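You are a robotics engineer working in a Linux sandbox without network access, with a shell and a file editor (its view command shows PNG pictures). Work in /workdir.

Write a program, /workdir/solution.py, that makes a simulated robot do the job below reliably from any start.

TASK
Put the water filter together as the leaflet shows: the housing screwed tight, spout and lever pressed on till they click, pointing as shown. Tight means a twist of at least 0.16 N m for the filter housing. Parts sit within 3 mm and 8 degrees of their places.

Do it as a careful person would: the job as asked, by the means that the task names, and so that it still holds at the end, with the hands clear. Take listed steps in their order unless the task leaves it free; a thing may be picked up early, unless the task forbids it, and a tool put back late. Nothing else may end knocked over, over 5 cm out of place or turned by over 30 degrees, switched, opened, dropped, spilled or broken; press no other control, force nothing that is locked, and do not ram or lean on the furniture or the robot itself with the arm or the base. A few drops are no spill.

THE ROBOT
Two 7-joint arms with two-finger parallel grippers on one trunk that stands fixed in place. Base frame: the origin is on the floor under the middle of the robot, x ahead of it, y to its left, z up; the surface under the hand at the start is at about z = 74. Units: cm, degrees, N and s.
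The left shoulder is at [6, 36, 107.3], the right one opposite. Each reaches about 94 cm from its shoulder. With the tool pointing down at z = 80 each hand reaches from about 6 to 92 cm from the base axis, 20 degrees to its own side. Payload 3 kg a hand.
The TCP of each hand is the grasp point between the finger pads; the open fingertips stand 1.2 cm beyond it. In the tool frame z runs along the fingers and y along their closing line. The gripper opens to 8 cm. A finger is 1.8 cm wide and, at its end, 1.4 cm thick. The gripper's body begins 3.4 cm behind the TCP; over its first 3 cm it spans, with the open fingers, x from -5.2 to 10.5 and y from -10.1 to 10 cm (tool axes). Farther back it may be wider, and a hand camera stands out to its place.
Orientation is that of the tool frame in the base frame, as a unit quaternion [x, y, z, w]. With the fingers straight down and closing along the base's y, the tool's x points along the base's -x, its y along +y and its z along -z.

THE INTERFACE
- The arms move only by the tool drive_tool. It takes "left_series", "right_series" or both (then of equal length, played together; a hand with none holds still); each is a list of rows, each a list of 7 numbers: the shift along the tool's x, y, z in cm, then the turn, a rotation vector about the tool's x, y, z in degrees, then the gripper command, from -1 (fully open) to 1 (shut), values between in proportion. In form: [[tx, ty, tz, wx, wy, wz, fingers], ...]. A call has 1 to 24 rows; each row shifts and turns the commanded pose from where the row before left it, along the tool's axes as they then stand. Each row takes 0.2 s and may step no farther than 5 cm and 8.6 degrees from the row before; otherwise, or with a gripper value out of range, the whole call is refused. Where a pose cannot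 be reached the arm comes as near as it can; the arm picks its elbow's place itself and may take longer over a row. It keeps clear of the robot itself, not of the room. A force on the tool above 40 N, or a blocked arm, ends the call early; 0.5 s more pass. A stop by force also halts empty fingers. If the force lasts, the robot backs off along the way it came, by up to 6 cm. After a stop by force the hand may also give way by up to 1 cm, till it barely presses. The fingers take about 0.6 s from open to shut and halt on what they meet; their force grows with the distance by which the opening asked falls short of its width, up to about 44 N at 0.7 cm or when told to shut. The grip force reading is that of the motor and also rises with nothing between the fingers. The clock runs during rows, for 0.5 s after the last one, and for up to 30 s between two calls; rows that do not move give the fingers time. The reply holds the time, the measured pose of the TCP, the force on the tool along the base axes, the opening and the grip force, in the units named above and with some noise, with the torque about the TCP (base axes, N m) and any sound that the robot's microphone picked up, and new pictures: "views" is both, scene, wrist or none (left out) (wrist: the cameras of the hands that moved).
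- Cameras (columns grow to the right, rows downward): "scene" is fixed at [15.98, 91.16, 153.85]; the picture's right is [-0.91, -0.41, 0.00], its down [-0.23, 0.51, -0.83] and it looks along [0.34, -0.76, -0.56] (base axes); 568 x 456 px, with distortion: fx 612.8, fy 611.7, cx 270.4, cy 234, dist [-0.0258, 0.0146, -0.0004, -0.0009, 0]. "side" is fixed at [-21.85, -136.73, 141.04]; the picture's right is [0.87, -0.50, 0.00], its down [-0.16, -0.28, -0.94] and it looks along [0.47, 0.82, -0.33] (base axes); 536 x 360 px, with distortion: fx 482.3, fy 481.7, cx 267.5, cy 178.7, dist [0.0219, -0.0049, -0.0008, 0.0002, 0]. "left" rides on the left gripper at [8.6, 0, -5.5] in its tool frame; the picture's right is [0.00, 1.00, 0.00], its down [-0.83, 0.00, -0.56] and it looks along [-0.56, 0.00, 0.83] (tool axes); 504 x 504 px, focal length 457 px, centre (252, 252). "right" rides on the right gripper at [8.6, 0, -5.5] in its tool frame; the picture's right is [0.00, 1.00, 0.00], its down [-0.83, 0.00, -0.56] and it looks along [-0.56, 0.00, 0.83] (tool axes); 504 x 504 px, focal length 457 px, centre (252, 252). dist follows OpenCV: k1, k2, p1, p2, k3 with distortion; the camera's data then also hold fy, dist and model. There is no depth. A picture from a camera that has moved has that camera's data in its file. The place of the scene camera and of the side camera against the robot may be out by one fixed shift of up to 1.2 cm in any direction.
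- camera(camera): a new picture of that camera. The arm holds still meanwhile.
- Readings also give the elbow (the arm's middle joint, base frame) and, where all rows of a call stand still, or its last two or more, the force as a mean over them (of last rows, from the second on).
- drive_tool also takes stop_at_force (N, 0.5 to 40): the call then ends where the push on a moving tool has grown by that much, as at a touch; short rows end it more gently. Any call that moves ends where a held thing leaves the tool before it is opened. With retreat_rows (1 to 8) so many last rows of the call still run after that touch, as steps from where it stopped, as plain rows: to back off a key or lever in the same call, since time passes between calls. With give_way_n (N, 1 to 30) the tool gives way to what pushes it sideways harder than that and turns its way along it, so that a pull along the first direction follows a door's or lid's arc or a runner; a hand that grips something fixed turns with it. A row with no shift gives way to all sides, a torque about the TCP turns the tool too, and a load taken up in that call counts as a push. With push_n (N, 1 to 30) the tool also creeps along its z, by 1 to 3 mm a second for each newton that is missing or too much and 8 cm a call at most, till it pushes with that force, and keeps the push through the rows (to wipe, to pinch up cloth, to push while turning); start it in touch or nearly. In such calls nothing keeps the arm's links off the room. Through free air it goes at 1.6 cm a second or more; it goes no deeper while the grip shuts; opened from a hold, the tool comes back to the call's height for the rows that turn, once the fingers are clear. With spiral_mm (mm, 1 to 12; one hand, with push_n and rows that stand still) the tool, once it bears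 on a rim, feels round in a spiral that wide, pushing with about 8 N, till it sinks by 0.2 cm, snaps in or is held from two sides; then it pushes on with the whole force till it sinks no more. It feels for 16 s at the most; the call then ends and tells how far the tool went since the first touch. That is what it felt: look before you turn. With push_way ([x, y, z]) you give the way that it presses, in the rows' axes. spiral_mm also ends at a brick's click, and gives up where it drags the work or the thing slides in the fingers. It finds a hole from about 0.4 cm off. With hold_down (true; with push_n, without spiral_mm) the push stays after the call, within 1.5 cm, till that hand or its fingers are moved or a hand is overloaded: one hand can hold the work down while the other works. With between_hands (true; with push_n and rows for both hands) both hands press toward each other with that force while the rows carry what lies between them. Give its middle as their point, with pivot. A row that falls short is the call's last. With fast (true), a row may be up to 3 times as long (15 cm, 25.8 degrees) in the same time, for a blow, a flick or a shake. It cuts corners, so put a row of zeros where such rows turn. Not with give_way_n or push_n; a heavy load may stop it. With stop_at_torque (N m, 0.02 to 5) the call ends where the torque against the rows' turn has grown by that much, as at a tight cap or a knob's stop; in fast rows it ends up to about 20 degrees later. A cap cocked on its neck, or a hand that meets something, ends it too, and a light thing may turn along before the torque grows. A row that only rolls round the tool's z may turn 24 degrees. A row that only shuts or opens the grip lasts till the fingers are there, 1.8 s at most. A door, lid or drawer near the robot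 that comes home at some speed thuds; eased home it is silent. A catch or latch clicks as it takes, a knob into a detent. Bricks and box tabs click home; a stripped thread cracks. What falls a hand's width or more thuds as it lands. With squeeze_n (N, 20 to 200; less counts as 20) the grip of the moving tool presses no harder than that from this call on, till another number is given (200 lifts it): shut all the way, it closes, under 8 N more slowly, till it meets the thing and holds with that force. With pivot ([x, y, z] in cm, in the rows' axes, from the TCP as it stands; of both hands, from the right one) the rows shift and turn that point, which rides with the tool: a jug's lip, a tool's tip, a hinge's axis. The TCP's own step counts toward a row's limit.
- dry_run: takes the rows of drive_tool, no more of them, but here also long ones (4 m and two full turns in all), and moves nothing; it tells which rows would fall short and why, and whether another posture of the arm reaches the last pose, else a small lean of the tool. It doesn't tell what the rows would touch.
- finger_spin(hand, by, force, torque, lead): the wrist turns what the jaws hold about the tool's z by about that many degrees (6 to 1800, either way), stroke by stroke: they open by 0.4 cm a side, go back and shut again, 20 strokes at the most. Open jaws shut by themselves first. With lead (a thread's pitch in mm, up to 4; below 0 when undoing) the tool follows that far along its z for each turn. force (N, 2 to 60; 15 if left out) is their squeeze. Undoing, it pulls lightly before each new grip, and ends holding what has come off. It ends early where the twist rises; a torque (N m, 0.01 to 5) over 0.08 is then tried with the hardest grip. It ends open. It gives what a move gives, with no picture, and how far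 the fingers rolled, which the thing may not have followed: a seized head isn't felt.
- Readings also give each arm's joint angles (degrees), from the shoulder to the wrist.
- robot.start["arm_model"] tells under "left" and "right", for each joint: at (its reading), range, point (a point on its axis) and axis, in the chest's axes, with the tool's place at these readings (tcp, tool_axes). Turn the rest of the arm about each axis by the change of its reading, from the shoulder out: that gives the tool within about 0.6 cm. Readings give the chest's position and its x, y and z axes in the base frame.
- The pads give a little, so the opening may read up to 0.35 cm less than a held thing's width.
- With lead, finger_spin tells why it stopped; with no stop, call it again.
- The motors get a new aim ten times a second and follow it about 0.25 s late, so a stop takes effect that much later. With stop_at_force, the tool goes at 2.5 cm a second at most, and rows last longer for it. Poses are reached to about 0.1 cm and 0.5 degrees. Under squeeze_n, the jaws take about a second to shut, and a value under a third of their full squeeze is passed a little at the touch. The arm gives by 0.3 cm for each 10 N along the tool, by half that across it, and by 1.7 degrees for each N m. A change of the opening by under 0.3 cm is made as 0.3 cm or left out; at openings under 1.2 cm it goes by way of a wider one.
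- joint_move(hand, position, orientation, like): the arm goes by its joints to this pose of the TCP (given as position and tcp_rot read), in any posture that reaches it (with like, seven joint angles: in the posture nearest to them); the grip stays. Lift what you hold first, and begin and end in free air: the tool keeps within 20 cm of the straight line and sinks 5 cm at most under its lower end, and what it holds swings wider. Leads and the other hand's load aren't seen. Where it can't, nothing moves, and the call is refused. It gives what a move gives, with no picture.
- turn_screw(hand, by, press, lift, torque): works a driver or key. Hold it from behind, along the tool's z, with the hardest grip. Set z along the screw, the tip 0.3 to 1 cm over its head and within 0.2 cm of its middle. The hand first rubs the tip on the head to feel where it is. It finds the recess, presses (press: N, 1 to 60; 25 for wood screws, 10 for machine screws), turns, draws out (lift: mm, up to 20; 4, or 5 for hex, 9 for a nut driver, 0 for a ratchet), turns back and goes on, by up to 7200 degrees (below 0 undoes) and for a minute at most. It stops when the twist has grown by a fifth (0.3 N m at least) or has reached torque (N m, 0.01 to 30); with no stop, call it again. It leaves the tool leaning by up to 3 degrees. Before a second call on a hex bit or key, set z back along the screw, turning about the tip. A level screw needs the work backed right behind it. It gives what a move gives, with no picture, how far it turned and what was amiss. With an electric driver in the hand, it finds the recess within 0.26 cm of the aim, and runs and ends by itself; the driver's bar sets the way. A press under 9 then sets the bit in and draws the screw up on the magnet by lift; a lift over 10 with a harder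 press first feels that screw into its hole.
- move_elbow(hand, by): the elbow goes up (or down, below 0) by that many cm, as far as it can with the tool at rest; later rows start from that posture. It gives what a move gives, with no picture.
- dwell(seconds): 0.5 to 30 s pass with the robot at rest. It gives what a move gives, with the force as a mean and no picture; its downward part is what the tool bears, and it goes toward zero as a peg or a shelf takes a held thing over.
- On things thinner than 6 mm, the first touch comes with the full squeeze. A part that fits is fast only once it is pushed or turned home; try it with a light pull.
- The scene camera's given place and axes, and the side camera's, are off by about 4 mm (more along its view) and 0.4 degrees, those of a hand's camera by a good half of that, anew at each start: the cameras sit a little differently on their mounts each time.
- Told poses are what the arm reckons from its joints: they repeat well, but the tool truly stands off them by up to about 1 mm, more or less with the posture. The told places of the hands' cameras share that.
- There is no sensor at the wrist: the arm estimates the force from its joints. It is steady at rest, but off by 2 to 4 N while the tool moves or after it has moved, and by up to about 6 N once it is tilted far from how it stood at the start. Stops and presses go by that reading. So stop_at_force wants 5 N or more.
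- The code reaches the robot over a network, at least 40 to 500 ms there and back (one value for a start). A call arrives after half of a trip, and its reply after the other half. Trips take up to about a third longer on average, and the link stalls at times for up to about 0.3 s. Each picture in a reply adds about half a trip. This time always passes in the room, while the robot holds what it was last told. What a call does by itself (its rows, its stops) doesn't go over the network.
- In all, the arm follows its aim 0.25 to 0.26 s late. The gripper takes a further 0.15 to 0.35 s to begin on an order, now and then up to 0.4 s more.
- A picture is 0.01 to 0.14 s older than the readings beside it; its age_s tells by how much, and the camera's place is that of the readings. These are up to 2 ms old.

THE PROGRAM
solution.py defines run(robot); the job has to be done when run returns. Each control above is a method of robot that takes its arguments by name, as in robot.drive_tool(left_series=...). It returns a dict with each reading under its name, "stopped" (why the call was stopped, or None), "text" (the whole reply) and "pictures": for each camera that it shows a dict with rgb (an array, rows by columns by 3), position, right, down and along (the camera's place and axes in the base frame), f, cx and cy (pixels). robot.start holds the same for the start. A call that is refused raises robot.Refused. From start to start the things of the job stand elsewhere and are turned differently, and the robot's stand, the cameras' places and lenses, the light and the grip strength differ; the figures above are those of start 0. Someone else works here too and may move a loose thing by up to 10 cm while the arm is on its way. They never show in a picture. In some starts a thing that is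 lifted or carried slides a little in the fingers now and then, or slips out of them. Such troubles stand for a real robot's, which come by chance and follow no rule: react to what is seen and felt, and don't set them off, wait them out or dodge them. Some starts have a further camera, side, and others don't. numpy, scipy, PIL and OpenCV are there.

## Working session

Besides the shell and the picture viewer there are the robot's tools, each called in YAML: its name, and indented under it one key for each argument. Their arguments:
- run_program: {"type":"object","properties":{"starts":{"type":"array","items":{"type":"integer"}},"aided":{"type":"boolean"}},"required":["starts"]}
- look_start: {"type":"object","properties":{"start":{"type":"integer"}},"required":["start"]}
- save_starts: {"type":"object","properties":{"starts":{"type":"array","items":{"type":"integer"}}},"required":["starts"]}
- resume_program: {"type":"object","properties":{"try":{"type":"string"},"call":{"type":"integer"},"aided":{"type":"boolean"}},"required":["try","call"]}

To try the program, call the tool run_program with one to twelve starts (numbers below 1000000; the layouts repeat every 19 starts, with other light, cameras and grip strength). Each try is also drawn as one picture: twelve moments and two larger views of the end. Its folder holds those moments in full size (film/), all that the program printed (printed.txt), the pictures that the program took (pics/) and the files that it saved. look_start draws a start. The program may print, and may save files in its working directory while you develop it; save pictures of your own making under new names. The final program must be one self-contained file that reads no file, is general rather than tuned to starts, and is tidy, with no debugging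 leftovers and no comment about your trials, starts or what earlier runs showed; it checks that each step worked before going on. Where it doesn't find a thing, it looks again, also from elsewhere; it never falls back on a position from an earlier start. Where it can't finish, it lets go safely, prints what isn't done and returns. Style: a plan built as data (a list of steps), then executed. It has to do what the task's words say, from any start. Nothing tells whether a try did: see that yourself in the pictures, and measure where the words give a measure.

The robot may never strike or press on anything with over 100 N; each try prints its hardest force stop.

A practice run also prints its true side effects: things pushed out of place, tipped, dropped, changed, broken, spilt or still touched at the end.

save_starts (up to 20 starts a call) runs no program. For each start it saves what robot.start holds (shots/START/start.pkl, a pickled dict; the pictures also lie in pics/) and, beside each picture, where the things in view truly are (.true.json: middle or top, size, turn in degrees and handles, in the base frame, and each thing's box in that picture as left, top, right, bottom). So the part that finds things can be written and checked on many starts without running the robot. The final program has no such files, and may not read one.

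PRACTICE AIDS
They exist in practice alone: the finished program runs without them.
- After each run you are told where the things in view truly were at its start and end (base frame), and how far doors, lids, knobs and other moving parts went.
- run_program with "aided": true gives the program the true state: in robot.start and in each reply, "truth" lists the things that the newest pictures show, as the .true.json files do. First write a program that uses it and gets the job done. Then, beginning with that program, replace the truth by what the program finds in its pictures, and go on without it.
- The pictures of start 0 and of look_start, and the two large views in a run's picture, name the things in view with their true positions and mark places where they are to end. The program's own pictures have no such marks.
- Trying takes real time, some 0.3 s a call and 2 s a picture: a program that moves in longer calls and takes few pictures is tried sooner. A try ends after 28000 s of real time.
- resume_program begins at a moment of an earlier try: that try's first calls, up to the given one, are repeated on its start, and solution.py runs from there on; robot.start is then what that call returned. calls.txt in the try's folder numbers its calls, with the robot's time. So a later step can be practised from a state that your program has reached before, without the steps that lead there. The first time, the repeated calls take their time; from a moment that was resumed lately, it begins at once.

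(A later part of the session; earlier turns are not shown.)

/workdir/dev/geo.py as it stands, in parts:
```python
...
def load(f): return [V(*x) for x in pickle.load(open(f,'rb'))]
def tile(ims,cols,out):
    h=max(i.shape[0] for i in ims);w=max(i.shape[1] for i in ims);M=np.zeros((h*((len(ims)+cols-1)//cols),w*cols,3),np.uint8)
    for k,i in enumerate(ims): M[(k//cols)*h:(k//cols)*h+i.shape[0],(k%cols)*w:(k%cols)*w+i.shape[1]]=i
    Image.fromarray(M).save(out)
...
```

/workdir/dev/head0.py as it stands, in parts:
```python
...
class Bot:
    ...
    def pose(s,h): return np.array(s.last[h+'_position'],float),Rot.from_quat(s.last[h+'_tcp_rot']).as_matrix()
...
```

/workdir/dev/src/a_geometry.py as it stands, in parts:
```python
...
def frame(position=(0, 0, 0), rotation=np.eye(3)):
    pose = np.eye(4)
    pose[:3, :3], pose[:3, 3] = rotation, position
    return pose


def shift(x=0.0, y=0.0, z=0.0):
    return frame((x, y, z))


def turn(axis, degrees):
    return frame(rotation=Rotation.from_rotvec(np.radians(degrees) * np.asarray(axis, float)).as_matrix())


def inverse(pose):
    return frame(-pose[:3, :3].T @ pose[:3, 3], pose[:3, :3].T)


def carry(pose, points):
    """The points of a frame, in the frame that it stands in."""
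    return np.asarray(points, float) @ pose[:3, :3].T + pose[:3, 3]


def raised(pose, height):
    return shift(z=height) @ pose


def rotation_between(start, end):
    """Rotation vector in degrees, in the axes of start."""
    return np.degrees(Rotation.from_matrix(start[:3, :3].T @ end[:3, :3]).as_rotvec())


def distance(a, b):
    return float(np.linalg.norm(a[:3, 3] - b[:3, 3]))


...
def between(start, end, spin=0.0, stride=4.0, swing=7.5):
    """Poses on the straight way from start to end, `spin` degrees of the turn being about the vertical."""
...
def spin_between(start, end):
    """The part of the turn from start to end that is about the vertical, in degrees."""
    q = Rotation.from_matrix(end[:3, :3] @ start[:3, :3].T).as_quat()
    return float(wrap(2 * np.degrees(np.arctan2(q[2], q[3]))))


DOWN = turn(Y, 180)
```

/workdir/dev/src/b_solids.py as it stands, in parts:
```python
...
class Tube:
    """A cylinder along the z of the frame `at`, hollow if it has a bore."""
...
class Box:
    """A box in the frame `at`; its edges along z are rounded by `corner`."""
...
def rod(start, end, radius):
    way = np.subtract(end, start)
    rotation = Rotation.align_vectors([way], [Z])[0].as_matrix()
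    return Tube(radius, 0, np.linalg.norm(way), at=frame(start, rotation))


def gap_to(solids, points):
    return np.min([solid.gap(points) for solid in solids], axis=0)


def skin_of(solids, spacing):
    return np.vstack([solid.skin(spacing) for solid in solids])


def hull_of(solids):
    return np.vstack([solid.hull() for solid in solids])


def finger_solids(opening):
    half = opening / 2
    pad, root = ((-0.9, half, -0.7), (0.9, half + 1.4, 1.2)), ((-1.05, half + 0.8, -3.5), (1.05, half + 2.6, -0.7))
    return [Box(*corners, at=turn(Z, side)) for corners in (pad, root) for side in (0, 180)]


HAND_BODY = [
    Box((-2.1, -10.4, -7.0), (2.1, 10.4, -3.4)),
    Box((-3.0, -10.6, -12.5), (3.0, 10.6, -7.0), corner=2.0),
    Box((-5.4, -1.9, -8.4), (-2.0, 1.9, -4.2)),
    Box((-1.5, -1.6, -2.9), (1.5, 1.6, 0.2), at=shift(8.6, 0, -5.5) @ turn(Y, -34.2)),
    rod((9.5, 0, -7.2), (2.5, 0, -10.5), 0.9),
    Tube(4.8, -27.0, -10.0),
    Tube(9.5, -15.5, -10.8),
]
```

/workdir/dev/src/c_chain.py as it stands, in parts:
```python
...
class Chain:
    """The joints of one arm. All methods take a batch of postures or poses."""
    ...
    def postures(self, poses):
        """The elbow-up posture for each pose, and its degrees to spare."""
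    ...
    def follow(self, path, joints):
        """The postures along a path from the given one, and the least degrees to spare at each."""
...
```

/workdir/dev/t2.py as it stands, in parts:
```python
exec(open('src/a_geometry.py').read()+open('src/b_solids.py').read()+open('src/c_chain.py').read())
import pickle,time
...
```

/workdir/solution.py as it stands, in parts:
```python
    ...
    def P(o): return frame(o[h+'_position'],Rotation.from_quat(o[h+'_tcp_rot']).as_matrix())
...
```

View /workdir/dev/m1.png

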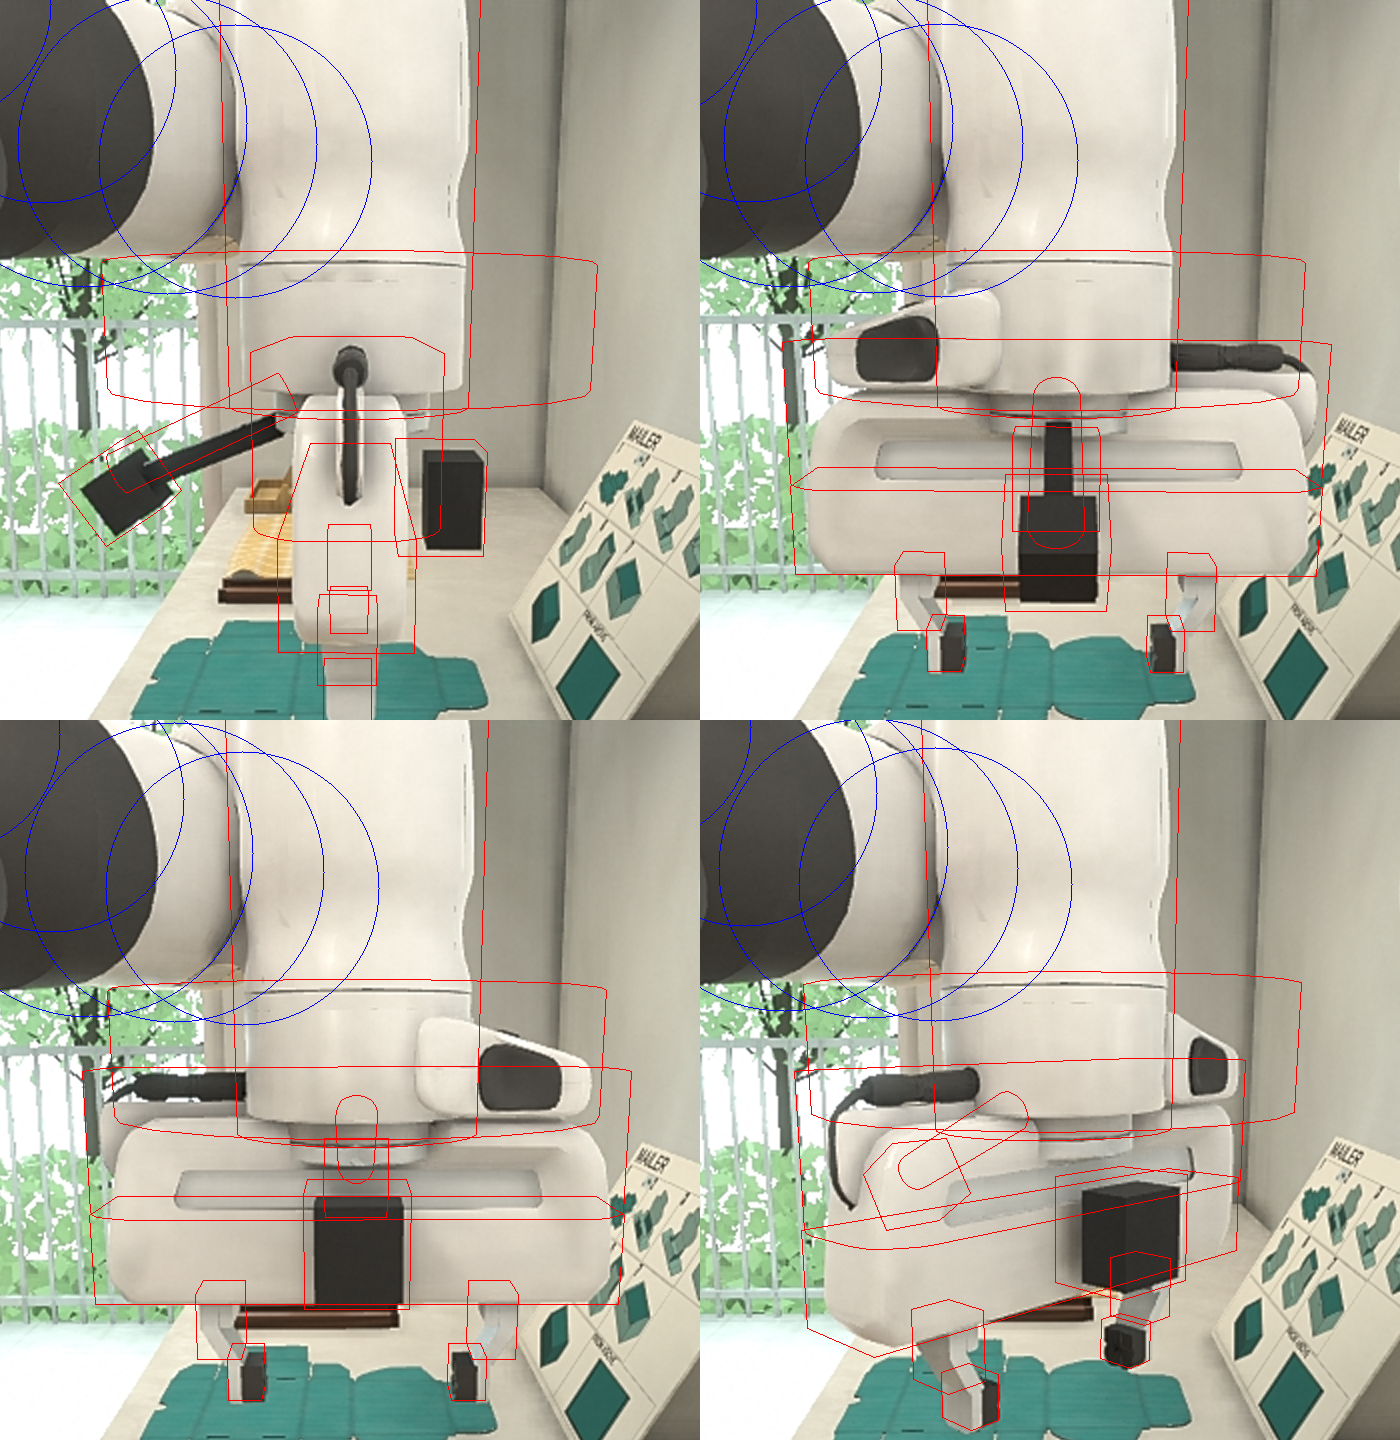

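```bash
cd /workdir/dev; python3 - <<'E'
s=open('src/b_solids.py').read()
s=s[:s.index('HAND_BODY')]+'''HAND_BODY = [
    Box((-2.0, -10.2, -5.5), (2.0, 10.2, -3.4)),
    Box((-2.5, -10.4, -8.0), (2.5, 10.4, -5.5), corner=1.0),
    Box((-3.2, -10.6, -12.5), (3.2, 10.6, -8.0), corner=2.5),
    Box((-5.3, -1.8, -8.3), (-2.0, 1.8, -4.3)),
    Box((-1.35, -1.45, -2.8), (1.35, 1.45, 0.0), at=shift(8.6, 0, -5.5) @ turn(Y, -34.2)),
    rod((9.0, 0, -6.9), (2.5, 0, -9.8), 0.7),
    Tube(4.8, -27.0, -10.0),
    Box((0, -3.2, -15.0), (9.4, 3.2, -10.8), at=turn(Z, 135)),
]
'''
open('src/b_solids.py','w').write(s)
E
cat > exp_head.py <<'E'
import pickle
np.set_printoptions(precision=2,suppress=True,linewidth=190)
ARCH=[(2.7-2.7*np.cos(a),0,8.6+2.7*np.sin(a)) for a in np.radians(np.arange(0,181,30))]
SOL={'rubber seal':[Tube(1.3,0,1.2,.63)],'carbon cartridge':[Tube(1.7,0,7.3,.65)],'pleated sleeve':[Tube(2.5,0,8.4,1.78)],
 'cartridge stopper':[Tube(.55,0,1),Tube(2.4,1,1.35),Tube(.9,1.35,2.6)],
 'filter housing':[Tube(3.6,0,1.4,3.1),Tube(3.5,1.4,11,3.1),Tube(1.9,11,13)],
 'filter spout':[Tube(.5,0,1.6),Tube(.95,1.6,3.1),Tube(.45,3.1,8.6)]+[rod(a,b,.45) for a,b in zip(ARCH,ARCH[1:]+[(5.4,0,7.3)])],
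 'filter lever':[Tube(1.25,0,1.8),Box((-.3,-3.35,.7),(.3,-1,1.8))],
 'water filter base':[Box((-8.4,-5.3,0),(8.4,5.3,2.6),4.9),Tube(3,2.6,3.8,2.7,shift(-3.3)),Tube(.6,2.6,5.8,0,shift(-3.3)),Tube(1.1,2.6,4.6,.55,shift(5.2,1.8)),Tube(.3,2.6,4,0,shift(4.5,-2.6))],
 'spout stand':[Box((-7,-3,0),(7,3,1.1)),Tube(1.3,1.1,2.7,.6,shift(2)),Tube(1.3,1.1,2.7,.6,shift(-4.3))],
 'leaflet':[Box((-21,-.3,0),(21,1.0,30.5),at=shift(0,-9.6)@turn(X,-30))]}
CEN={'rubber seal':(0,0,.6),'carbon cartridge':(0,0,3.65),'pleated sleeve':(0,0,4.2),'cartridge stopper':(0,0,1.3),'filter housing':(0,0,6.5),'filter spout':(2.45,0,5.87),'filter lever':(0,-1.05,.9),'water filter base':(0,.9,2.9),'spout stand':(0,0,1.35),'leaflet':(0,0,13.25)}
def true_poses(truth):
    out={}
    for t in truth:
        if t['name'] in SOL and (t['name']!='leaflet' or abs(t['centre'][1])<25):
            out[t['name']]=frame(t['centre'])@turn(Z,t['yaw'])@turn(Y,t['tilt'])@frame(-np.array(CEN[t['name']]))
    return out
LOG=[]
class Arm:
    def __init__(s,robot,side):
        s.robot,s.side=robot,side;st=robot.start
        s.chain=Chain(st.get('arm_model',MODEL[0])[side],MODEL[1]);s.absorb(st);s.aim=s.pose;s.grip=-1.;s.load=[]
    def absorb(s,o):
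        s.reply=o;s.pose=frame(o[s.side+'_position'],Rotation.from_quat(o[s.side+'_tcp_rot']).as_matrix())
        s.joints=np.array(o[s.side+'_joint angles']);s.width=o[s.side+'_width'];s.force=np.array(o[s.side+'_contact_force']);s.torque=np.array(o[s.side+'_wrist_torque'])
    def say(s,tag):
        o=s.reply;extra=[l for l in o['text'].split('\n') if not l.startswith(('left_','right_','chest','time_s'))]
        print(f"{tag} t={o['time_s']} {s.side[0]} p{s.pose[:3,3]} e{s.pose[:3,3]-s.aim[:3,3]} w{s.width} g{o[s.side+'_gripper_force']} F{s.force} T{s.torque}",' | '.join(extra)[:400])
    def play(s,path,**kw):
        for i in range(0,len(path),24):
            rows=[]
            for p in path[i:i+24]:
                rows.append([*map(float,(inverse(s.aim)@p)[:3,3]),*map(float,rotation_between(s.aim,p)),s.grip]);s.aim=p
            s.absorb(s.robot.drive_tool(**{s.side+'_series':rows},**kw))
            if s.reply['stopped'] or 'push_n' in kw: s.aim=s.pose
            if s.reply['stopped']: return s.reply['stopped']
    def line(s,goal,stride=4,**kw): return s.play(between(s.aim,goal,0,stride),**kw)
    def jaws(s,w,**kw): s.grip=float(np.clip(1-w/4,-1,1)); s.play([s.aim],**kw); s.play([s.aim]*2)
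    def snap(s,name):
        o=s.robot.camera(camera=s.side);LOG.append((name,s.side,{k:v for k,v in s.reply.items() if k not in('pictures','text')}|{'truth':o.get('truth'),'aim':s.aim},o['pictures'][s.side]));return o
    def clear(s,poses,cloud,w,load=()):
        sol=HAND_BODY+finger_solids(w)+list(load);hull=hull_of(HAND_BODY+finger_solids(w));out=[]
        for p in poses:
            q=carry(inverse(p),cloud);q=q[(abs(q[:,:2])<15).all(1)&(q[:,2]<(16 if load else 4))]
            out.append(min(gap_to(sol,q).min() if len(q) else 3,3,carry(p,hull)[:,2].min()-74+.6))
        return np.array(out)
    def travel(s,goal,cloud):
        sp=spin_between(s.aim,goal)
        for h in range(0,32,3):
            top=max(s.aim[2,3],goal[2,3])+h;a=raised(s.aim,top-s.aim[2,3]);b=raised(goal,top-goal[2,3])
            for spin in(sp,sp-360*np.sign(sp)):
                mid=between(a,b,spin);path=between(s.aim,a)+mid+between(b,goal)
                if s.chain.follow(path,s.joints)[1][2:].min()>2 and s.clear(mid[:-1],cloud,s.width,s.load).min(initial=3)>.9:
                    r=s.play(path)
                    if r or distance(s.pose,goal)>.4: s.say('TRAVEL FAIL');raise RuntimeError
                    return
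        raise RuntimeError('no way')
    def park(s,cloud): s.travel(shift(38,52*(1 if s.side=='left' else -1),108)@DOWN,cloud)
MODEL=[]
def setup(robot):
    st=robot.start
    if 'arm_model' not in st: st=pickle.load(open('/workdir/shots/1/start.pkl','rb'))
    MODEL.extend([st['arm_model'],frame(st['chest position'],np.array(st['chest axes']).T)])
    return {h:Arm(robot,h) for h in('left','right')}
def cloud_of(W,skip=()): return np.vstack([carry(p,skin_of(SOL[n],1.5 if n=='leaflet' else .6)) for n,p in W.items() if n not in skip])
def grip(p,spin=0,tilt=0): return frame(p)@turn(Z,spin)@DOWN@turn(Y,tilt)@shift(z=-.3)
def best(arm,poses,cloud,w):
    sp=arm.chain.postures(poses)[1];cl=arm.clear(poses,cloud,w)
    return np.minimum(sp,40)/40+np.minimum(cl,2)-100*((sp<6)|(cl<.3))
E
cat > t3.py <<'E'
def run(robot):
    try: run2(robot)
    finally: pickle.dump(LOG,open('log.pkl','wb'))
def run2(robot):
    A=setup(robot);W=true_poses(robot.start['truth']);B=frame((52.78,5.48,74))@turn(Z,-115.1);W['water filter base']=B
    for n,h,gz,wd,seat,entry,rel in (('rubber seal','left',1.05,2.6,2.6,5.8,3.85),('carbon cartridge','left',5.9,3.4,3.8,5.8,3.8),('pleated sleeve','left',7,5,2.6,11.1,2.6),('cartridge stopper','right',2.4,1.8,10.1,11.1,10.1)):
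        a=A[h];A['left' if h=='right' else 'right'].park(cloud_of(W));cl=cloud_of(W,[n]);op=min(8,wd+2)
        g=grip((0,0,gz));c=[W[n]@turn(Z,s)@g for s in range(0,360,15)];P=c[best(a,c,cl,op).argmax()]
        a.travel(raised(P,7),cloud_of(W));a.jaws(op);a.snap(n+'_pre');a.line(P,2,stop_at_force=8);a.say('at');a.snap(n+'_at');a.jaws(0);a.say('shut')
        a.line(raised(P,4));a.play([a.aim]*3);a.say('lift');a.snap(n+'_lift');a.load=[Tube(wd/2+.5,0,gz+.3)]
        G=B@shift(-3.3,0,0);c=[G@shift(z=rel)@turn(Z,s)@g for s in range(0,360,15)];Q=c[(best(a,c,cl,op)-[abs(spin_between(P,x))/500 for x in c]).argmax()]
        a.travel(raised(Q,entry-rel+1.5),cl);a.snap(n+'_hover');a.line(raised(Q,entry-rel+.3));a.snap(n+'_low');a.say('hover')
        a.line(Q,.5,stop_at_force=8);a.say('down '+str(Q[2,3]));a.snap(n+'_in');a.jaws(op);a.load=[];a.line(raised(a.aim,5));o=a.snap(n+'_done')
        W[n]=G@shift(z=seat);print(n,'should',carry(W[n],CEN[n]),[t for t in o['truth'] if t['name'] in(n,'water filter base')])
E
cat src/a_geometry.py src/b_solids.py src/c_chain.py exp_head.py t3.py > ../solution.py
```

```text
(no output)
```

run_program:
  starts: [1]
  aided: true

```text
start 1: the program ran to its end; ended at 125 s after 90 calls; force stops 0; side effects: none; picture: runs/008_start1/film.png
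truly, at the start (base frame, cm): water filter base middle [53.6, 5.1, 76.9], turned -115.0 degrees; rubber seal middle [37.3, 25.8, 74.6], turned -2.0 degrees; carbon cartridge middle [28.8, 12.6, 77.6], turned 120.0 degrees; pleated sleeve middle [55.8, 27.7, 78.2], turned -58.0 degrees; cartridge stopper middle [51.5, -22.8, 75.3], turned 180.0 degrees; filter housing middle [32.8, 0.0, 77.6], turned 42.0 degrees; filter spout middle [37.2, -26.1, 81.1], turned -89.0 degrees; filter lever middle [38.1, 19.1, 74.9], turned 124.0 degrees; upper tier middle [52.5, -40.0, 75.6], turned -180.0 degrees; spout stand middle [37.1, -21.4, 75.3], turned -89.0 degrees; leaflet middle [76.7, -8.2, 87.3], turned -88.0 degrees; divider middle [36.5, -42.9, 77.0], turned -180.0 degrees; divider rack middle [36.5, -45.0, 75.1], turned -90.0 degrees; sesame brittle packet middle [43.5, 41.8, 75.3], turned -2.0 degrees; inner lid middle [52.5, -49.5, 74.9], turned -180.0 degrees
truly, at the end (base frame, cm): water filter base middle [53.6, 5.1, 76.9], turned -115.0 degrees; rubber seal middle [54.2, 8.4, 77.2], turned 5.0 degrees; carbon cartridge middle [54.2, 8.4, 81.4], turned 125.0 degrees; pleated sleeve middle [54.2, 8.4, 80.8], turned -55.0 degrees; cartridge stopper middle [54.2, 8.4, 85.5], turned -176.0 degrees; filter housing middle [32.8, 0.0, 77.6], turned 42.0 degrees; filter spout middle [37.2, -26.1, 81.1], turned -89.0 degrees; filter lever middle [38.1, 19.1, 74.9], turned 124.0 degrees; leaflet middle [76.7, -8.2, 87.3], turned -88.0 degrees; teal mailer right inner wall middle [38.5, 51.8, 74.1], turned to 0.0 degrees (shut 90.0, open 0.0); teal mailer right wall top middle [38.5, 54.8, 74.1], turned to 0.0 degrees (shut 90.0, open 0.0); teal mailer right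 outer wall middle [38.5, 57.8, 74.1], turned to -0.0 degrees (shut 90.0, open 0.0); sesame brittle packet middle [43.5, 41.8, 75.3], turned -2.0 degrees; teal mailer right front ear middle [30.6, 58.4, 74.1], turned to -0.0 degrees (shut 90.0, open 0.0); teal mailer right back ear middle [46.4, 58.4, 74.1], turned to 0.0 degrees (shut 90.0, open 0.0); teal mailer middle [38.5, 69.0, 74.1], turned -90.0 degrees
truly, parts that move: teal mailer right inner wall turns from 90 (shut) to 0 (open) degrees: 0 at the start, 0 to 0 on the way, 0 at the end; teal mailer right wall top turns from 90 (shut) to 0 (open) degrees: 0 at the start, 0 to 0 on the way, 0 at the end; teal mailer right outer wall turns from 90 (shut) to 0 (open) degrees: -0 at the start, -0 to -0 on the way, -0 at the end; teal mailer right front ear turns from 90 (shut) to 0 (open) degrees: -0 at the start, -0 to -0 on the way, -0 at the end; teal mailer right back ear turns from 90 (shut) to 0 (open) degrees: 0 at the start, 0 to 0 on the way, 0 at the end; teal mailer right lid wing turns from 90 (shut) to 0 (open) degrees: 0 at the start, 0 to 0 on the way, 0 at the end
n cartridge', 'centre': [54.2, 8.4, 81.4], 'size': [3.4, 3.4, 7.3], 'yaw': 125.0, 'tilt': 0, 'foot_top_z': [77.8, 85.1]}]
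at t=70.3 l p[55.68 27.79 81.35] e[-0.12  0.09  0.05] w6.96 g0.1 F[ 0.1 -0.4  0.4] T[0.12 0.14 0.02] left joints allow a turn about the tool's z of: [200.0, -210.0]
shut t=73.8 l p[55.7  27.78 81.32] e[-0.1   0.08  0.02] w5.02 g30.7 F[ 0.4 -0.6  0.2] T[0.1  0.15 0.06] left joints allow a turn about the tool's z of: [200.0, -210.0]
lift t=76.2 l p[55.71 27.73 85.3 ] e[-0.09  0.03  0.  ] w5.02 g31.0 F[ 0.2 -0.8 -1.9] T[-0.06  0.03  0.05] left joints allow a turn about the tool's z of: [200.0, -210.0]
hover t=80.6 l p[54.09  8.46 92.76] e[-0.09 -0.01  0.06] w5.02 g30.9 F[-0.7 -0.6  0.2] T[ 0.   -0.09  0.06] left joints allow a turn about the tool's z of: [190.0, -150.0]
down 83.89999999999999 t=85.3 l p[54.19  8.5  83.9 ] e[0.01 0.03 0.  ] w5.02 g30.8 F[ 0.6 -0.3  0.4] T[-0.13  0.06 -0.01] left joints allow a turn about the tool's z of: [220.0, -180.0]
pleated sleeve should [54.18  8.47 80.8 ] [{'name': 'water filter base', 'centre': [53.6, 5.1, 76.9], 'size': [16.8, 12.4, 5.8], 'yaw': -115.0, 'tilt': 0, 'foot_top_z': [74.0, 79.8]}, {'name': 'pleated sleeve', 'centre': [54.2, 8.4, 80.8], 'size': [5.0, 5.0, 8.4], 'yaw': -55.0, 'tilt': 0, 'foot_top_z': [76.6, 85.0]}]
at t=109.0 r p[ 51.51 -22.92  76.7 ] e[ 0.01 -0.12  0.  ] w3.76 g0.0 F[-2.   1.2 -2.5] T[-0.2   0.11  0.09] right joints allow a turn about the tool's z of: [330.0, -90.0]
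shut t=112.0 r p[ 51.5  -22.93  76.72] e[ 0.   -0.13  0.02] w1.68 g31.1 F[-2.   0.9 -2.6] T[-0.16  0.1   0.08] right joints allow a turn about the tool's z of: [330.0, -90.0]
lift t=114.3 r p[ 51.51 -22.91  80.75] e[ 0.01 -0.11  0.05] w1.68 g30.9 F[-3.2 -0.5 -2.5] T[-0.06 -0.19 -0.03] right joints allow a turn about the tool's z of: [330.0, -90.0]
hover t=119.2 r p[54.14  8.4  88.14] e[-0.04 -0.07  0.04] w1.68 g31.3 F[-3.4  1.1 -1.1] T[-0.18 -0.14  0.02] right joints allow a turn about the tool's z of: [290.0, -100.0]
down 86.8 t=120.8 r p[54.2   8.38 86.94] e[ 0.02 -0.09  0.14] w1.68 g31.4 F[-1.8 -1.3  0.2] T[0.12 0.01 0.05] right joints allow a turn about the tool's z of: [290.0, -100.0]
cartridge stopper should [54.18  8.47 85.4 ] [{'name': 'water filter base', 'centre': [53.6, 5.1, 76.9], 'size': [16.8, 12.4, 5.8], 'yaw': -115.0, 'tilt': 0, 'foot_top_z': [74.0, 79.8]}, {'name': 'cartridge stopper', 'centre': [54.2, 8.4, 85.5], 'size': [4.8, 4.8, 2.6], 'yaw': -176.0, 'tilt': 0, 'foot_top_z': [84.2, 86.8]}]
```

```bash
cd /workdir; cut -c1-330 runs/008_start1/printed.txt | head -20
```

```text
at t=15.9 l p[37.29 25.84 75.34] e[-0.01  0.04 -0.01] w4.59 g0.1 F[ 0.2  0.4 -0.5] T[0.06 0.16 0.1 ] left joints allow a turn about the tool's z of: [140.0, -290.0]
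shut t=19.3 l p[37.3  25.85 75.33] e[ 0.    0.05 -0.02] w1.98 g30.8 F[-0.1  0.7 -0.7] T[-0.01  0.14  0.1 ] left joints allow a turn about the tool's z of: [140.0, -290.0]
lift t=21.6 l p[37.26 25.83 79.39] e[-0.04  0.03  0.04] w1.98 g30.6 F[ 0.2 -0.2 -2.6] T[-0.14  0.05  0.05] left joints allow a turn about the tool's z of: [140.0, -290.0]
hover t=25.9 l p[54.19  8.49 81.42] e[ 0.01  0.02 -0.03] w1.98 g30.8 F[-0.2  0.2  1.1] T[-0.09 -0.12 -0.08] left joints allow a turn about the tool's z of: [150.0, -260.0]
down 79.19999999999999 t=27.7 l p[54.19  8.47 80.88] e[0. 0. 0.] w2.31 g31.6 F[ 0.4 -0.2 -0.4] T[-0.1   0.01  0.02] left joints allow a turn about the tool's z of: [150.0, -260.0] | stopped in row 3 (left hand): the force on the tool changed by as much as was asked; the commanded pose now lies on the row's line, as far along as 
rubber seal should [54.18  8.47 77.2 ] [{'name': 'water filter base', 'centre': [53.6, 5.1, 76.9], 'size': [16.8, 12.4, 5.8], 'yaw': -115.0, 'tilt': 0, 'foot_top_z': [74.0, 79.8]}, {'name': 'rubber seal', 'centre': [54.2, 8.4, 77.2], 'size': [2.6, 2.6, 1.2], 'yaw': 5.0, 'tilt': 0, 'foot_top_z': [76.6, 77.8]}]
at t=42.2 l p[28.72 12.53 80.16] e[-0.08 -0.07  0.01] w5.45 g0.1 F[-0.3 -0.3  0.2] T[-0.01 -0.05  0.24] left joints allow a turn about the tool's z of: [140.0, -290.0]
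shut t=45.5 l p[28.72 12.55 80.16] e[-0.08 -0.05  0.01] w3.27 g31.0 F[-0.2 -0.3  0.2] T[ 0.   -0.03  0.24] left joints allow a turn about the tool's z of: [140.0, -290.0]
lift t=47.9 l p[28.76 12.55 84.17] e[-0.04 -0.05  0.02] w3.27 g30.8 F[ 0.5  0.6 -0.9] T[-0.01  0.   -0.04] left joints allow a turn about the tool's z of: [90.0, -250.0]
hover t=52.1 l p[54.15  8.46 86.37] e[-0.03 -0.01  0.07] w3.27 g30.9 F[ 0.8 -0.5  0.8] T[-0.01  0.16  0.04] left joints allow a turn about the tool's z of: [120.0, -290.0]
down 84.0 t=54.2 l p[54.14  8.46 84.05] e[-0.04 -0.01  0.05] w3.27 g31.3 F[ 0.  -0.3 -0.7] T[-0.08  0.05 -0.09] left joints allow a turn about the tool's z of: [120.0, -290.0]
carbon cartridge should [54.18  8.47 81.45] [{'name': 'water filter base', 'centre': [53.6, 5.1, 76.9], 'size': [16.8, 12.4, 5.8], 'yaw': -115.0, 'tilt': 0, 'foot_top_z': [74.0, 79.8]}, {'name': 'carbon cartridge', 'centre': [54.2, 8.4, 81.4], 'size': [3.4, 3.4, 7.3], 'yaw': 125.0, 'tilt': 0, 'foot_top_z': [77.8, 85.1]}]
at t=70.3 l p[55.68 27.79 81.35] e[-0.12  0.09  0.05] w6.96 g0.1 F[ 0.1 -0.4  0.4] T[0.12 0.14 0.02] left joints allow a turn about the tool's z of: [200.0, -210.0]
shut t=73.8 l p[55.7  27.78 81.32] e[-0.1   0.08  0.02] w5.02 g30.7 F[ 0.4 -0.6  0.2] T[0.1  0.15 0.06] left joints allow a turn about the tool's z of: [200.0, -210.0]
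lift t=76.2 l p[55.71 27.73 85.3 ] e[-0.09  0.03  0.  ] w5.02 g31.0 F[ 0.2 -0.8 -1.9] T[-0.06  0.03  0.05] left joints allow a turn about the tool's z of: [200.0, -210.0]
hover t=80.6 l p[54.09  8.46 92.76] e[-0.09 -0.01  0.06] w5.02 g30.9 F[-0.7 -0.6  0.2] T[ 0.   -0.09  0.06] left joints allow a turn about the tool's z of: [190.0, -150.0]
down 83.89999999999999 t=85.3 l p[54.19  8.5  83.9 ] e[0.01 0.03 0.  ] w5.02 g30.8 F[ 0.6 -0.3  0.4] T[-0.13  0.06 -0.01] left joints allow a turn about the tool's z of: [220.0, -180.0]
pleated sleeve should [54.18  8.47 80.8 ] [{'name': 'water filter base', 'centre': [53.6, 5.1, 76.9], 'size': [16.8, 12.4, 5.8], 'yaw': -115.0, 'tilt': 0, 'foot_top_z': [74.0, 79.8]}, {'name': 'pleated sleeve', 'centre': [54.2, 8.4, 80.8], 'size': [5.0, 5.0, 8.4], 'yaw': -55.0, 'tilt': 0, 'foot_top_z': [76.6, 85.0]}]
at t=109.0 r p[ 51.51 -22.92  76.7 ] e[ 0.01 -0.12  0.  ] w3.76 g0.0 F[-2.   1.2 -2.5] T[-0.2   0.11  0.09] right joints allow a turn about the tool's z of: [330.0, -90.0]
shut t=112.0 r p[ 51.5  -22.93  76.72] e[ 0.   -0.13  0.02] w1.68 g31.1 F[-2.   0.9 -2.6] T[-0.16  0.1   0.08] right joints allow a turn about the tool's z of: [330.0, -90.0]
```

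```bash
cd /workdir/dev; grep -h "stopped" ../runs/008_start1/printed.txt | cut -c150-; python3 - <<'E'
from geo import *
vs=load('../runs/008_start1/log.pkl')
print([v.name for v in vs])
tile([cv2.resize(v.rgb[::-1,::-1],(336,336),interpolation=cv2.INTER_AREA) for v in vs if not v.name.endswith(('lift','hover'))],5,'m1.png')
E
```

```text
e tool's z of: [150.0, -260.0] | stopped in row 3 (left hand): the force on the tool changed by as much as was asked; the commanded pose now lies on the row's line, as far along as the tool got
['rubber seal_pre', 'rubber seal_at', 'rubber seal_lift', 'rubber seal_hover', 'rubber seal_low', 'rubber seal_in', 'rubber seal_done', 'carbon cartridge_pre', 'carbon cartridge_at', 'carbon cartridge_lift', 'carbon cartridge_hover', 'carbon cartridge_low', 'carbon cartridge_in', 'carbon cartridge_done', 'pleated sleeve_pre', 'pleated sleeve_at', 'pleated sleeve_lift', 'pleated sleeve_hover', 'pleated sleeve_low', 'pleated sleeve_in', 'pleated sleeve_done', 'cartridge stopper_pre', 'cartridge stopper_at', 'cartridge stopper_lift', 'cartridge stopper_hover', 'cartridge stopper_low', 'cartridge stopper_in', 'cartridge stopper_done']
```

View /workdir/dev/m1.png

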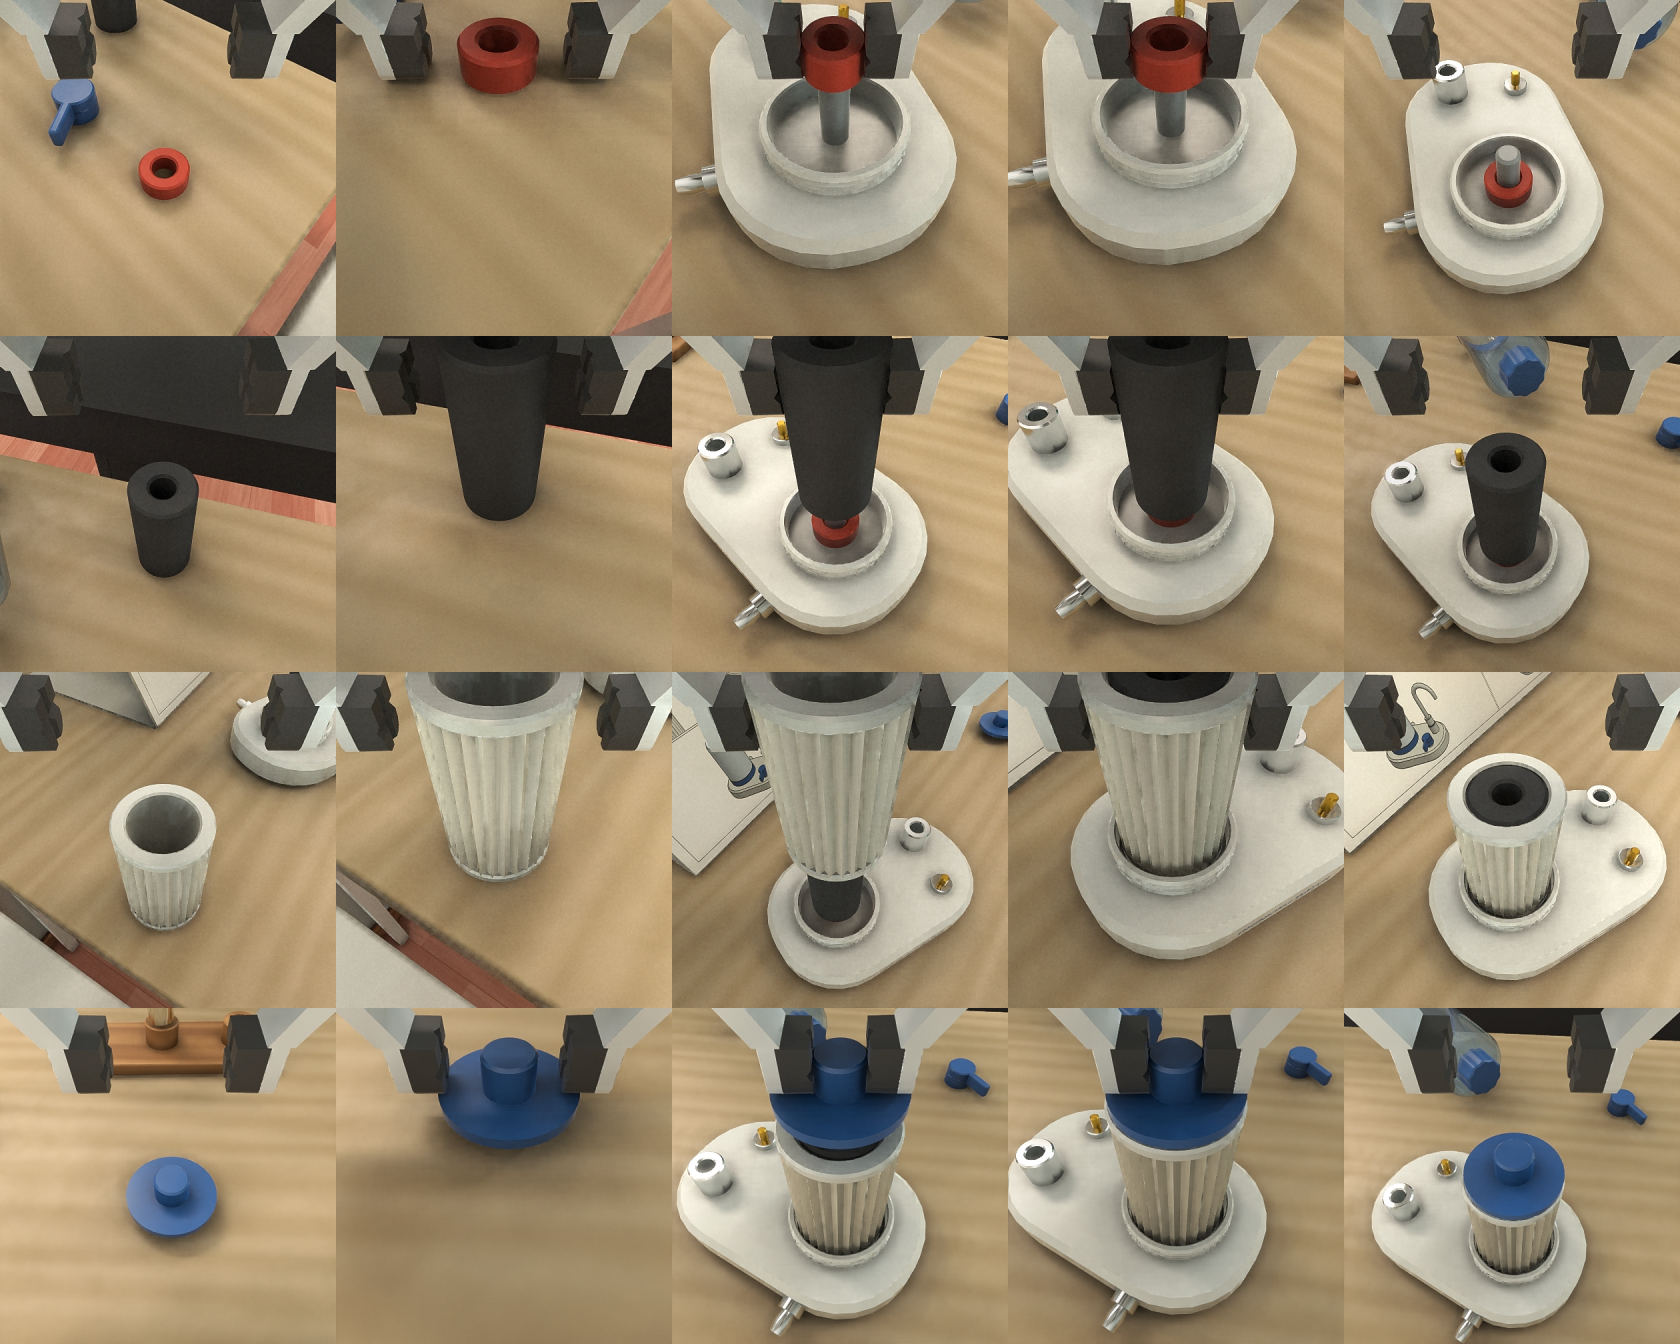

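```bash
cd /workdir/dev; cat > t4.py <<'E'
def run(robot):
    try: run2(robot)
    finally: pickle.dump(LOG,open('log.pkl','wb'))
def tr(o,*names): print('   TRUE',[(t['name'],t['centre'],t['yaw'],t['tilt']) for t in o['truth'] if t['name'] in names])
def run2(robot):
    A=setup(robot);W=true_poses(robot.camera(camera='scene')['truth']);B=frame((52.78,5.48,74))@turn(Z,-115.1);W['water filter base']=B
    n='filter housing';a=A['right'];a.jaws(7);cl=cloud_of(W,[n])
    g=grip((0,0,12.3),180,-55)
    c=[W[n]@turn(Z,s)@g for s in (0,180)];c=[x for x in c if x[2,2]<0];P=c[0];print('pick',P,best(a,c,cl,6))
    a.travel(raised(P,7),cloud_of(W));a.jaws(6);a.snap(n+'_pre');a.line(P,2,stop_at_force=8);a.say('at');a.jaws(0);a.say('shut');a.snap(n+'_at')
    a.line(raised(P,6));a.play([a.aim]*3);a.say('lift');tr(a.snap(n+'_lift'),n)
    S=shift(40,-6,74);c=[S@turn(Z,s)@g for s in range(0,360,15)];Q=c[(best(a,c,cl,6)-[abs(spin_between(P,x))/200 for x in c]).argmax()]
    a.line(raised(a.aim,7));a.line(raised(Q,3));a.say('upright');tr(a.snap(n+'_up'),n)
    a.line(raised(Q,-.3),.5,stop_at_force=6);a.say('stood');a.jaws(6);a.line(a.aim@shift(z=-4));a.line(raised(a.aim,5));o=a.snap(n+'_stood');tr(o,n)
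    W.update({n:true_poses(o['truth'])[n]})
    g=grip((0,0,12.1));c=[W[n]@turn(Z,s)@g for s in range(0,360,15)];P=c[best(a,c,cl,6).argmax()]
    a.travel(raised(P,6),cloud_of(W));a.snap(n+'_pre2');a.line(P,2,stop_at_force=8);a.say('at');a.jaws(0);a.say('shut');a.snap(n+'_at2')
    a.line(raised(P,14));a.play([a.aim]*3);a.say('lift');tr(a.snap(n+'_lift2'),n)
    Q=frame((B@shift(-3.3,0,2.6))[:3,3]+[0,0,12.4],P[:3,:3])
    a.line(raised(Q,11.4));a.snap(n+'_hover');a.line(raised(Q,3),2,stop_at_force=8);a.say('mid');a.snap(n+'_mid');a.line(raised(Q,1.6));a.snap(n+'_low')
    a.line(Q,.3,stop_at_force=8);a.say('down %.2f'%Q[2,3]);tr(a.snap(n+'_on'),n,'water filter base')
    for k in range(8):
        a.play([a.aim@turn(Z,15*(i+1)) for i in range(4)],push_n=8,stop_at_torque=.35);a.say('turn');tr(robot.camera(camera='right'),n,'water filter base')
        if a.reply['stopped'] or a.joints[6]>60 or a.joints[6]<-150: break
E
cat src/a_geometry.py src/b_solids.py src/c_chain.py exp_head.py t4.py > ../solution.py
```

```text
(no output)
```

resume_program:
  try: "008_start1"
  call: 90
  aided: true

```text
start 1: the program ran to its end; ended at 190 s after 44 calls; force stops 0; side effects: wf housing is still touched; picture: runs/009_start1/film.png
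truly, at the start (base frame, cm): water filter base middle [53.6, 5.1, 76.9], turned -115.0 degrees; rubber seal middle [37.3, 25.8, 74.6], turned -2.0 degrees; carbon cartridge middle [28.8, 12.6, 77.6], turned 120.0 degrees; pleated sleeve middle [55.8, 27.7, 78.2], turned -58.0 degrees; cartridge stopper middle [51.5, -22.8, 75.3], turned 180.0 degrees; filter housing middle [32.8, 0.0, 77.6], turned 42.0 degrees; filter spout middle [37.2, -26.1, 81.1], turned -89.0 degrees; filter lever middle [38.1, 19.1, 74.9], turned 124.0 degrees; upper tier middle [52.5, -40.0, 75.6], turned -180.0 degrees; spout stand middle [37.1, -21.4, 75.3], turned -89.0 degrees; leaflet middle [76.7, -8.2, 87.3], turned -88.0 degrees; divider middle [36.5, -42.9, 77.0], turned -180.0 degrees; divider rack middle [36.5, -45.0, 75.1], turned -90.0 degrees; sesame brittle packet middle [43.5, 41.8, 75.3], turned -2.0 degrees; inner lid middle [52.5, -49.5, 74.9], turned -180.0 degrees
truly, at the end (base frame, cm): water filter base middle [53.6, 5.1, 76.9], turned -115.0 degrees; rubber seal middle [54.2, 8.4, 77.2], turned 5.0 degrees; carbon cartridge middle [54.2, 8.4, 81.4], turned 125.0 degrees; pleated sleeve middle [54.2, 8.4, 80.8], turned -55.0 degrees; cartridge stopper middle [54.2, 8.4, 85.5], turned -176.0 degrees; filter housing middle [54.2, 8.4, 83.8], turned -154.0 degrees; filter spout middle [37.2, -26.1, 81.1], turned -89.0 degrees; filter lever middle [38.1, 19.1, 74.9], turned 124.0 degrees; leaflet middle [76.7, -8.2, 87.3], turned -88.0 degrees; teal mailer right inner wall middle [38.5, 51.8, 74.1], turned to 0.0 degrees (shut 90.0, open 0.0); teal mailer right wall top middle [38.5, 54.8, 74.1], turned to 0.0 degrees (shut 90.0, open 0.0); teal mailer right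 outer wall middle [38.5, 57.8, 74.1], turned to -0.0 degrees (shut 90.0, open 0.0); sesame brittle packet middle [43.5, 41.8, 75.3], turned -2.0 degrees; teal mailer right front ear middle [30.6, 58.4, 74.1], turned to -0.0 degrees (shut 90.0, open 0.0); teal mailer right back ear middle [46.4, 58.4, 74.1], turned to 0.0 degrees (shut 90.0, open 0.0); spout stand middle [37.1, -21.4, 75.3], turned -89.0 degrees
truly, parts that move: teal mailer right inner wall turns from 90 (shut) to 0 (open) degrees: 0 at the start, 0 to 0 on the way, 0 at the end; teal mailer right wall top turns from 90 (shut) to 0 (open) degrees: 0 at the start, 0 to 0 on the way, 0 at the end; teal mailer right outer wall turns from 90 (shut) to 0 (open) degrees: -0 at the start, -0 to -0 on the way, -0 at the end; teal mailer right front ear turns from 90 (shut) to 0 (open) degrees: -0 at the start, -0 to -0 on the way, -0 at the end; teal mailer right back ear turns from 90 (shut) to 0 (open) degrees: 0 at the start, 0 to 0 on the way, 0 at the end; teal mailer right lid wing turns from 90 (shut) to 0 (open) degrees: 0 at the start, 0 to 0 on the way, 0 at the end
 [150.0, -250.0]
shut t=144.6 r p[37.17  3.95 77.9 ] e[-0.07 -0.05  0.05] w3.83 g31.1 F[-2.4 -2.2 -0.4] T[0.09 0.27 0.12] right joints allow a turn about the tool's z of: [150.0, -250.0]
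lift t=147.4 r p[37.19  3.96 83.86] e[-0.05 -0.04  0.01] w3.83 g31.0 F[-1.9 -1.  -3. ] T[ 0.11  0.04 -0.02] right joints allow a turn about the tool's z of: [150.0, -220.0]
   TRUE [('filter housing', [32.8, -0.4, 83.5], -46.0, 90)]
upright t=152.4 r p[39.89 -6.21 89.57] e[-0.05  0.03  0.1 ] w3.83 g30.1 F[-2.8  1.6 -3.2] T[ 0.07  0.09 -0.47] right joints allow a turn about the tool's z of: [270.0, -50.0]
   TRUE [('filter housing', [40.2, -5.9, 83.4], -94.0, 2)]
stood t=155.0 r p[39.88 -6.2  86.78] e[0. 0. 0.] w3.83 g30.0 F[-2.8  1.8 -1.6] T[-0.16 -0.18 -0.3 ] right joints allow a turn about the tool's z of: [270.0, -50.0] | stopped in row 7 (right hand): the force on the tool changed by as much as was asked; the commanded pose now lies on the row's line, as far along as the tool got
   TRUE [('filter housing', [40.3, -6.0, 80.5], -94.0, 0)]
at t=170.9 r p[40.31 -6.1  86.44] e[ 0.01 -0.1   0.04] w6.01 g0.0 F[-2.6  0.4 -2.4] T[-0.13 -0.07  0.14] right joints allow a turn about the tool's z of: [90.0, -280.0]
shut t=173.9 r p[40.3  -6.08 86.44] e[ 0.   -0.08  0.04] w3.83 g30.7 F[-3.8  1.  -1.8] T[-0.16 -0.15  0.11] right joints allow a turn about the tool's z of: [90.0, -280.0]
lift t=177.2 r p[ 40.32  -6.08 100.46] e[ 0.02 -0.08  0.06] w3.83 g31.2 F[-1.1 -0.6 -3.7] T[ 0.11  0.02 -0.11] right joints allow a turn about the tool's z of: [80.0, -280.0]
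   TRUE [('filter housing', [40.3, -6.1, 94.6], -94.0, 0)]
mid t=184.0 r p[54.18  8.37 92.05] e[ 0.   -0.1   0.05] w3.83 g31.4 F[-1.1 -0.1 -2.9] T[0.05 0.03 0.1 ] right joints allow a turn about the tool's z of: [70.0, -280.0]
down 89.00 t=187.4 r p[54.2   8.4  89.77] e[0. 0. 0.] w3.83 g30.8 F[-1.4  1.  -0.8] T[-0.16  0.01  0.09] right joints allow a turn about the tool's z of: [70.0, -270.0] | stopped in row 5 (right hand): the force on the tool changed by as much as was asked; the commanded pose now lies on the row's line, as far along as the tool got
   TRUE [('water filter base', [53.6, 5.1, 76.9], -115.0, 0), ('filter housing', [54.2, 8.4, 83.9], -94.0, 0)]
turn t=189.3 r p[54.16  8.39 89.72] e[0. 0. 0.] w3.83 g31.2 F[-2.3 -3.   4.4] T[0.25 0.3  0.16] right joints allow a turn about the tool's z of: [10.0, -330.0]
   TRUE [('water filter base', [53.6, 5.1, 76.9], -115.0, 0), ('filter housing', [54.2, 8.4, 83.8], -154.0, 0)]
```

```bash
cd /workdir; ls runs; cut -c1-130,175-500 runs/009*/printed.txt | head -24
```

```text
002_start0
003_start0
005_start1
006_start0
007_start0
008_start1
009_start1
pick [[-0.61 -0.67 -0.43 37.24]
 [-0.55  0.74 -0.38  4.  ]
 [ 0.57 -0.   -0.82 77.85]
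 [ 0.    0.    0.    1.  ]] [3.]
at t=141.6 r p[37.16  3.94 77.88] e[-0.08 -0.06  0.03] w5.97 g0.1 F[-2.5 -2.7 -0.9] T[0.13 0.25 0.12] right joints allow a turn ab
shut t=144.6 r p[37.17  3.95 77.9 ] e[-0.07 -0.05  0.05] w3.83 g31.1 F[-2.4 -2.2 -0.4] T[0.09 0.27 0.12] right joints allow a turn
lift t=147.4 r p[37.19  3.96 83.86] e[-0.05 -0.04  0.01] w3.83 g31.0 F[-1.9 -1.  -3. ] T[ 0.11  0.04 -0.02] right joints allow a t
   TRUE [('filter housing', [32.8, -0.4, 83.5], -46.0, 90)]
upright t=152.4 r p[39.89 -6.21 89.57] e[-0.05  0.03  0.1 ] w3.83 g30.1 F[-2.8  1.6 -3.2] T[ 0.07  0.09 -0.47] right joints allow 
   TRUE [('filter housing', [40.2, -5.9, 83.4], -94.0, 2)]
stood t=155.0 r p[39.88 -6.2  86.78] e[0. 0. 0.] w3.83 g30.0 F[-2.8  1.8 -1.6] T[-0.16 -0.18 -0.3 ] right joints allow a turn abouin row 7 (right hand): the force on the tool changed by as much as was asked; the commanded pose now lies on the row's line, as far along as the tool got
   TRUE [('filter housing', [40.3, -6.0, 80.5], -94.0, 0)]
at t=170.9 r p[40.31 -6.1  86.44] e[ 0.01 -0.1   0.04] w6.01 g0.0 F[-2.6  0.4 -2.4] T[-0.13 -0.07  0.14] right joints allow a turn
shut t=173.9 r p[40.3  -6.08 86.44] e[ 0.   -0.08  0.04] w3.83 g30.7 F[-3.8  1.  -1.8] T[-0.16 -0.15  0.11] right joints allow a t
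lift t=177.2 r p[ 40.32  -6.08 100.46] e[ 0.02 -0.08  0.06] w3.83 g31.2 F[-1.1 -0.6 -3.7] T[ 0.11  0.02 -0.11] right joints allow 
   TRUE [('filter housing', [40.3, -6.1, 94.6], -94.0, 0)]
mid t=184.0 r p[54.18  8.37 92.05] e[ 0.   -0.1   0.05] w3.83 g31.4 F[-1.1 -0.1 -2.9] T[0.05 0.03 0.1 ] right joints allow a turn 
down 89.00 t=187.4 r p[54.2   8.4  89.77] e[0. 0. 0.] w3.83 g30.8 F[-1.4  1.  -0.8] T[-0.16  0.01  0.09] right joints allow a turnpped in row 5 (right hand): the force on the tool changed by as much as was asked; the commanded pose now lies on the row's line, as far along as the tool got
   TRUE [('water filter base', [53.6, 5.1, 76.9], -115.0, 0), ('filter housing', [54.2, 8.4, 83.9], -94.0, 0)]
turn t=189.3 r p[54.16  8.39 89.72] e[0. 0. 0.] w3.83 g31.2 F[-2.3 -3.   4.4] T[0.25 0.3  0.16] right joints allow a turn about th
   TRUE [('water filter base', [53.6, 5.1, 76.9], -115.0, 0), ('filter housing', [54.2, 8.4, 83.8], -154.0, 0)]
```

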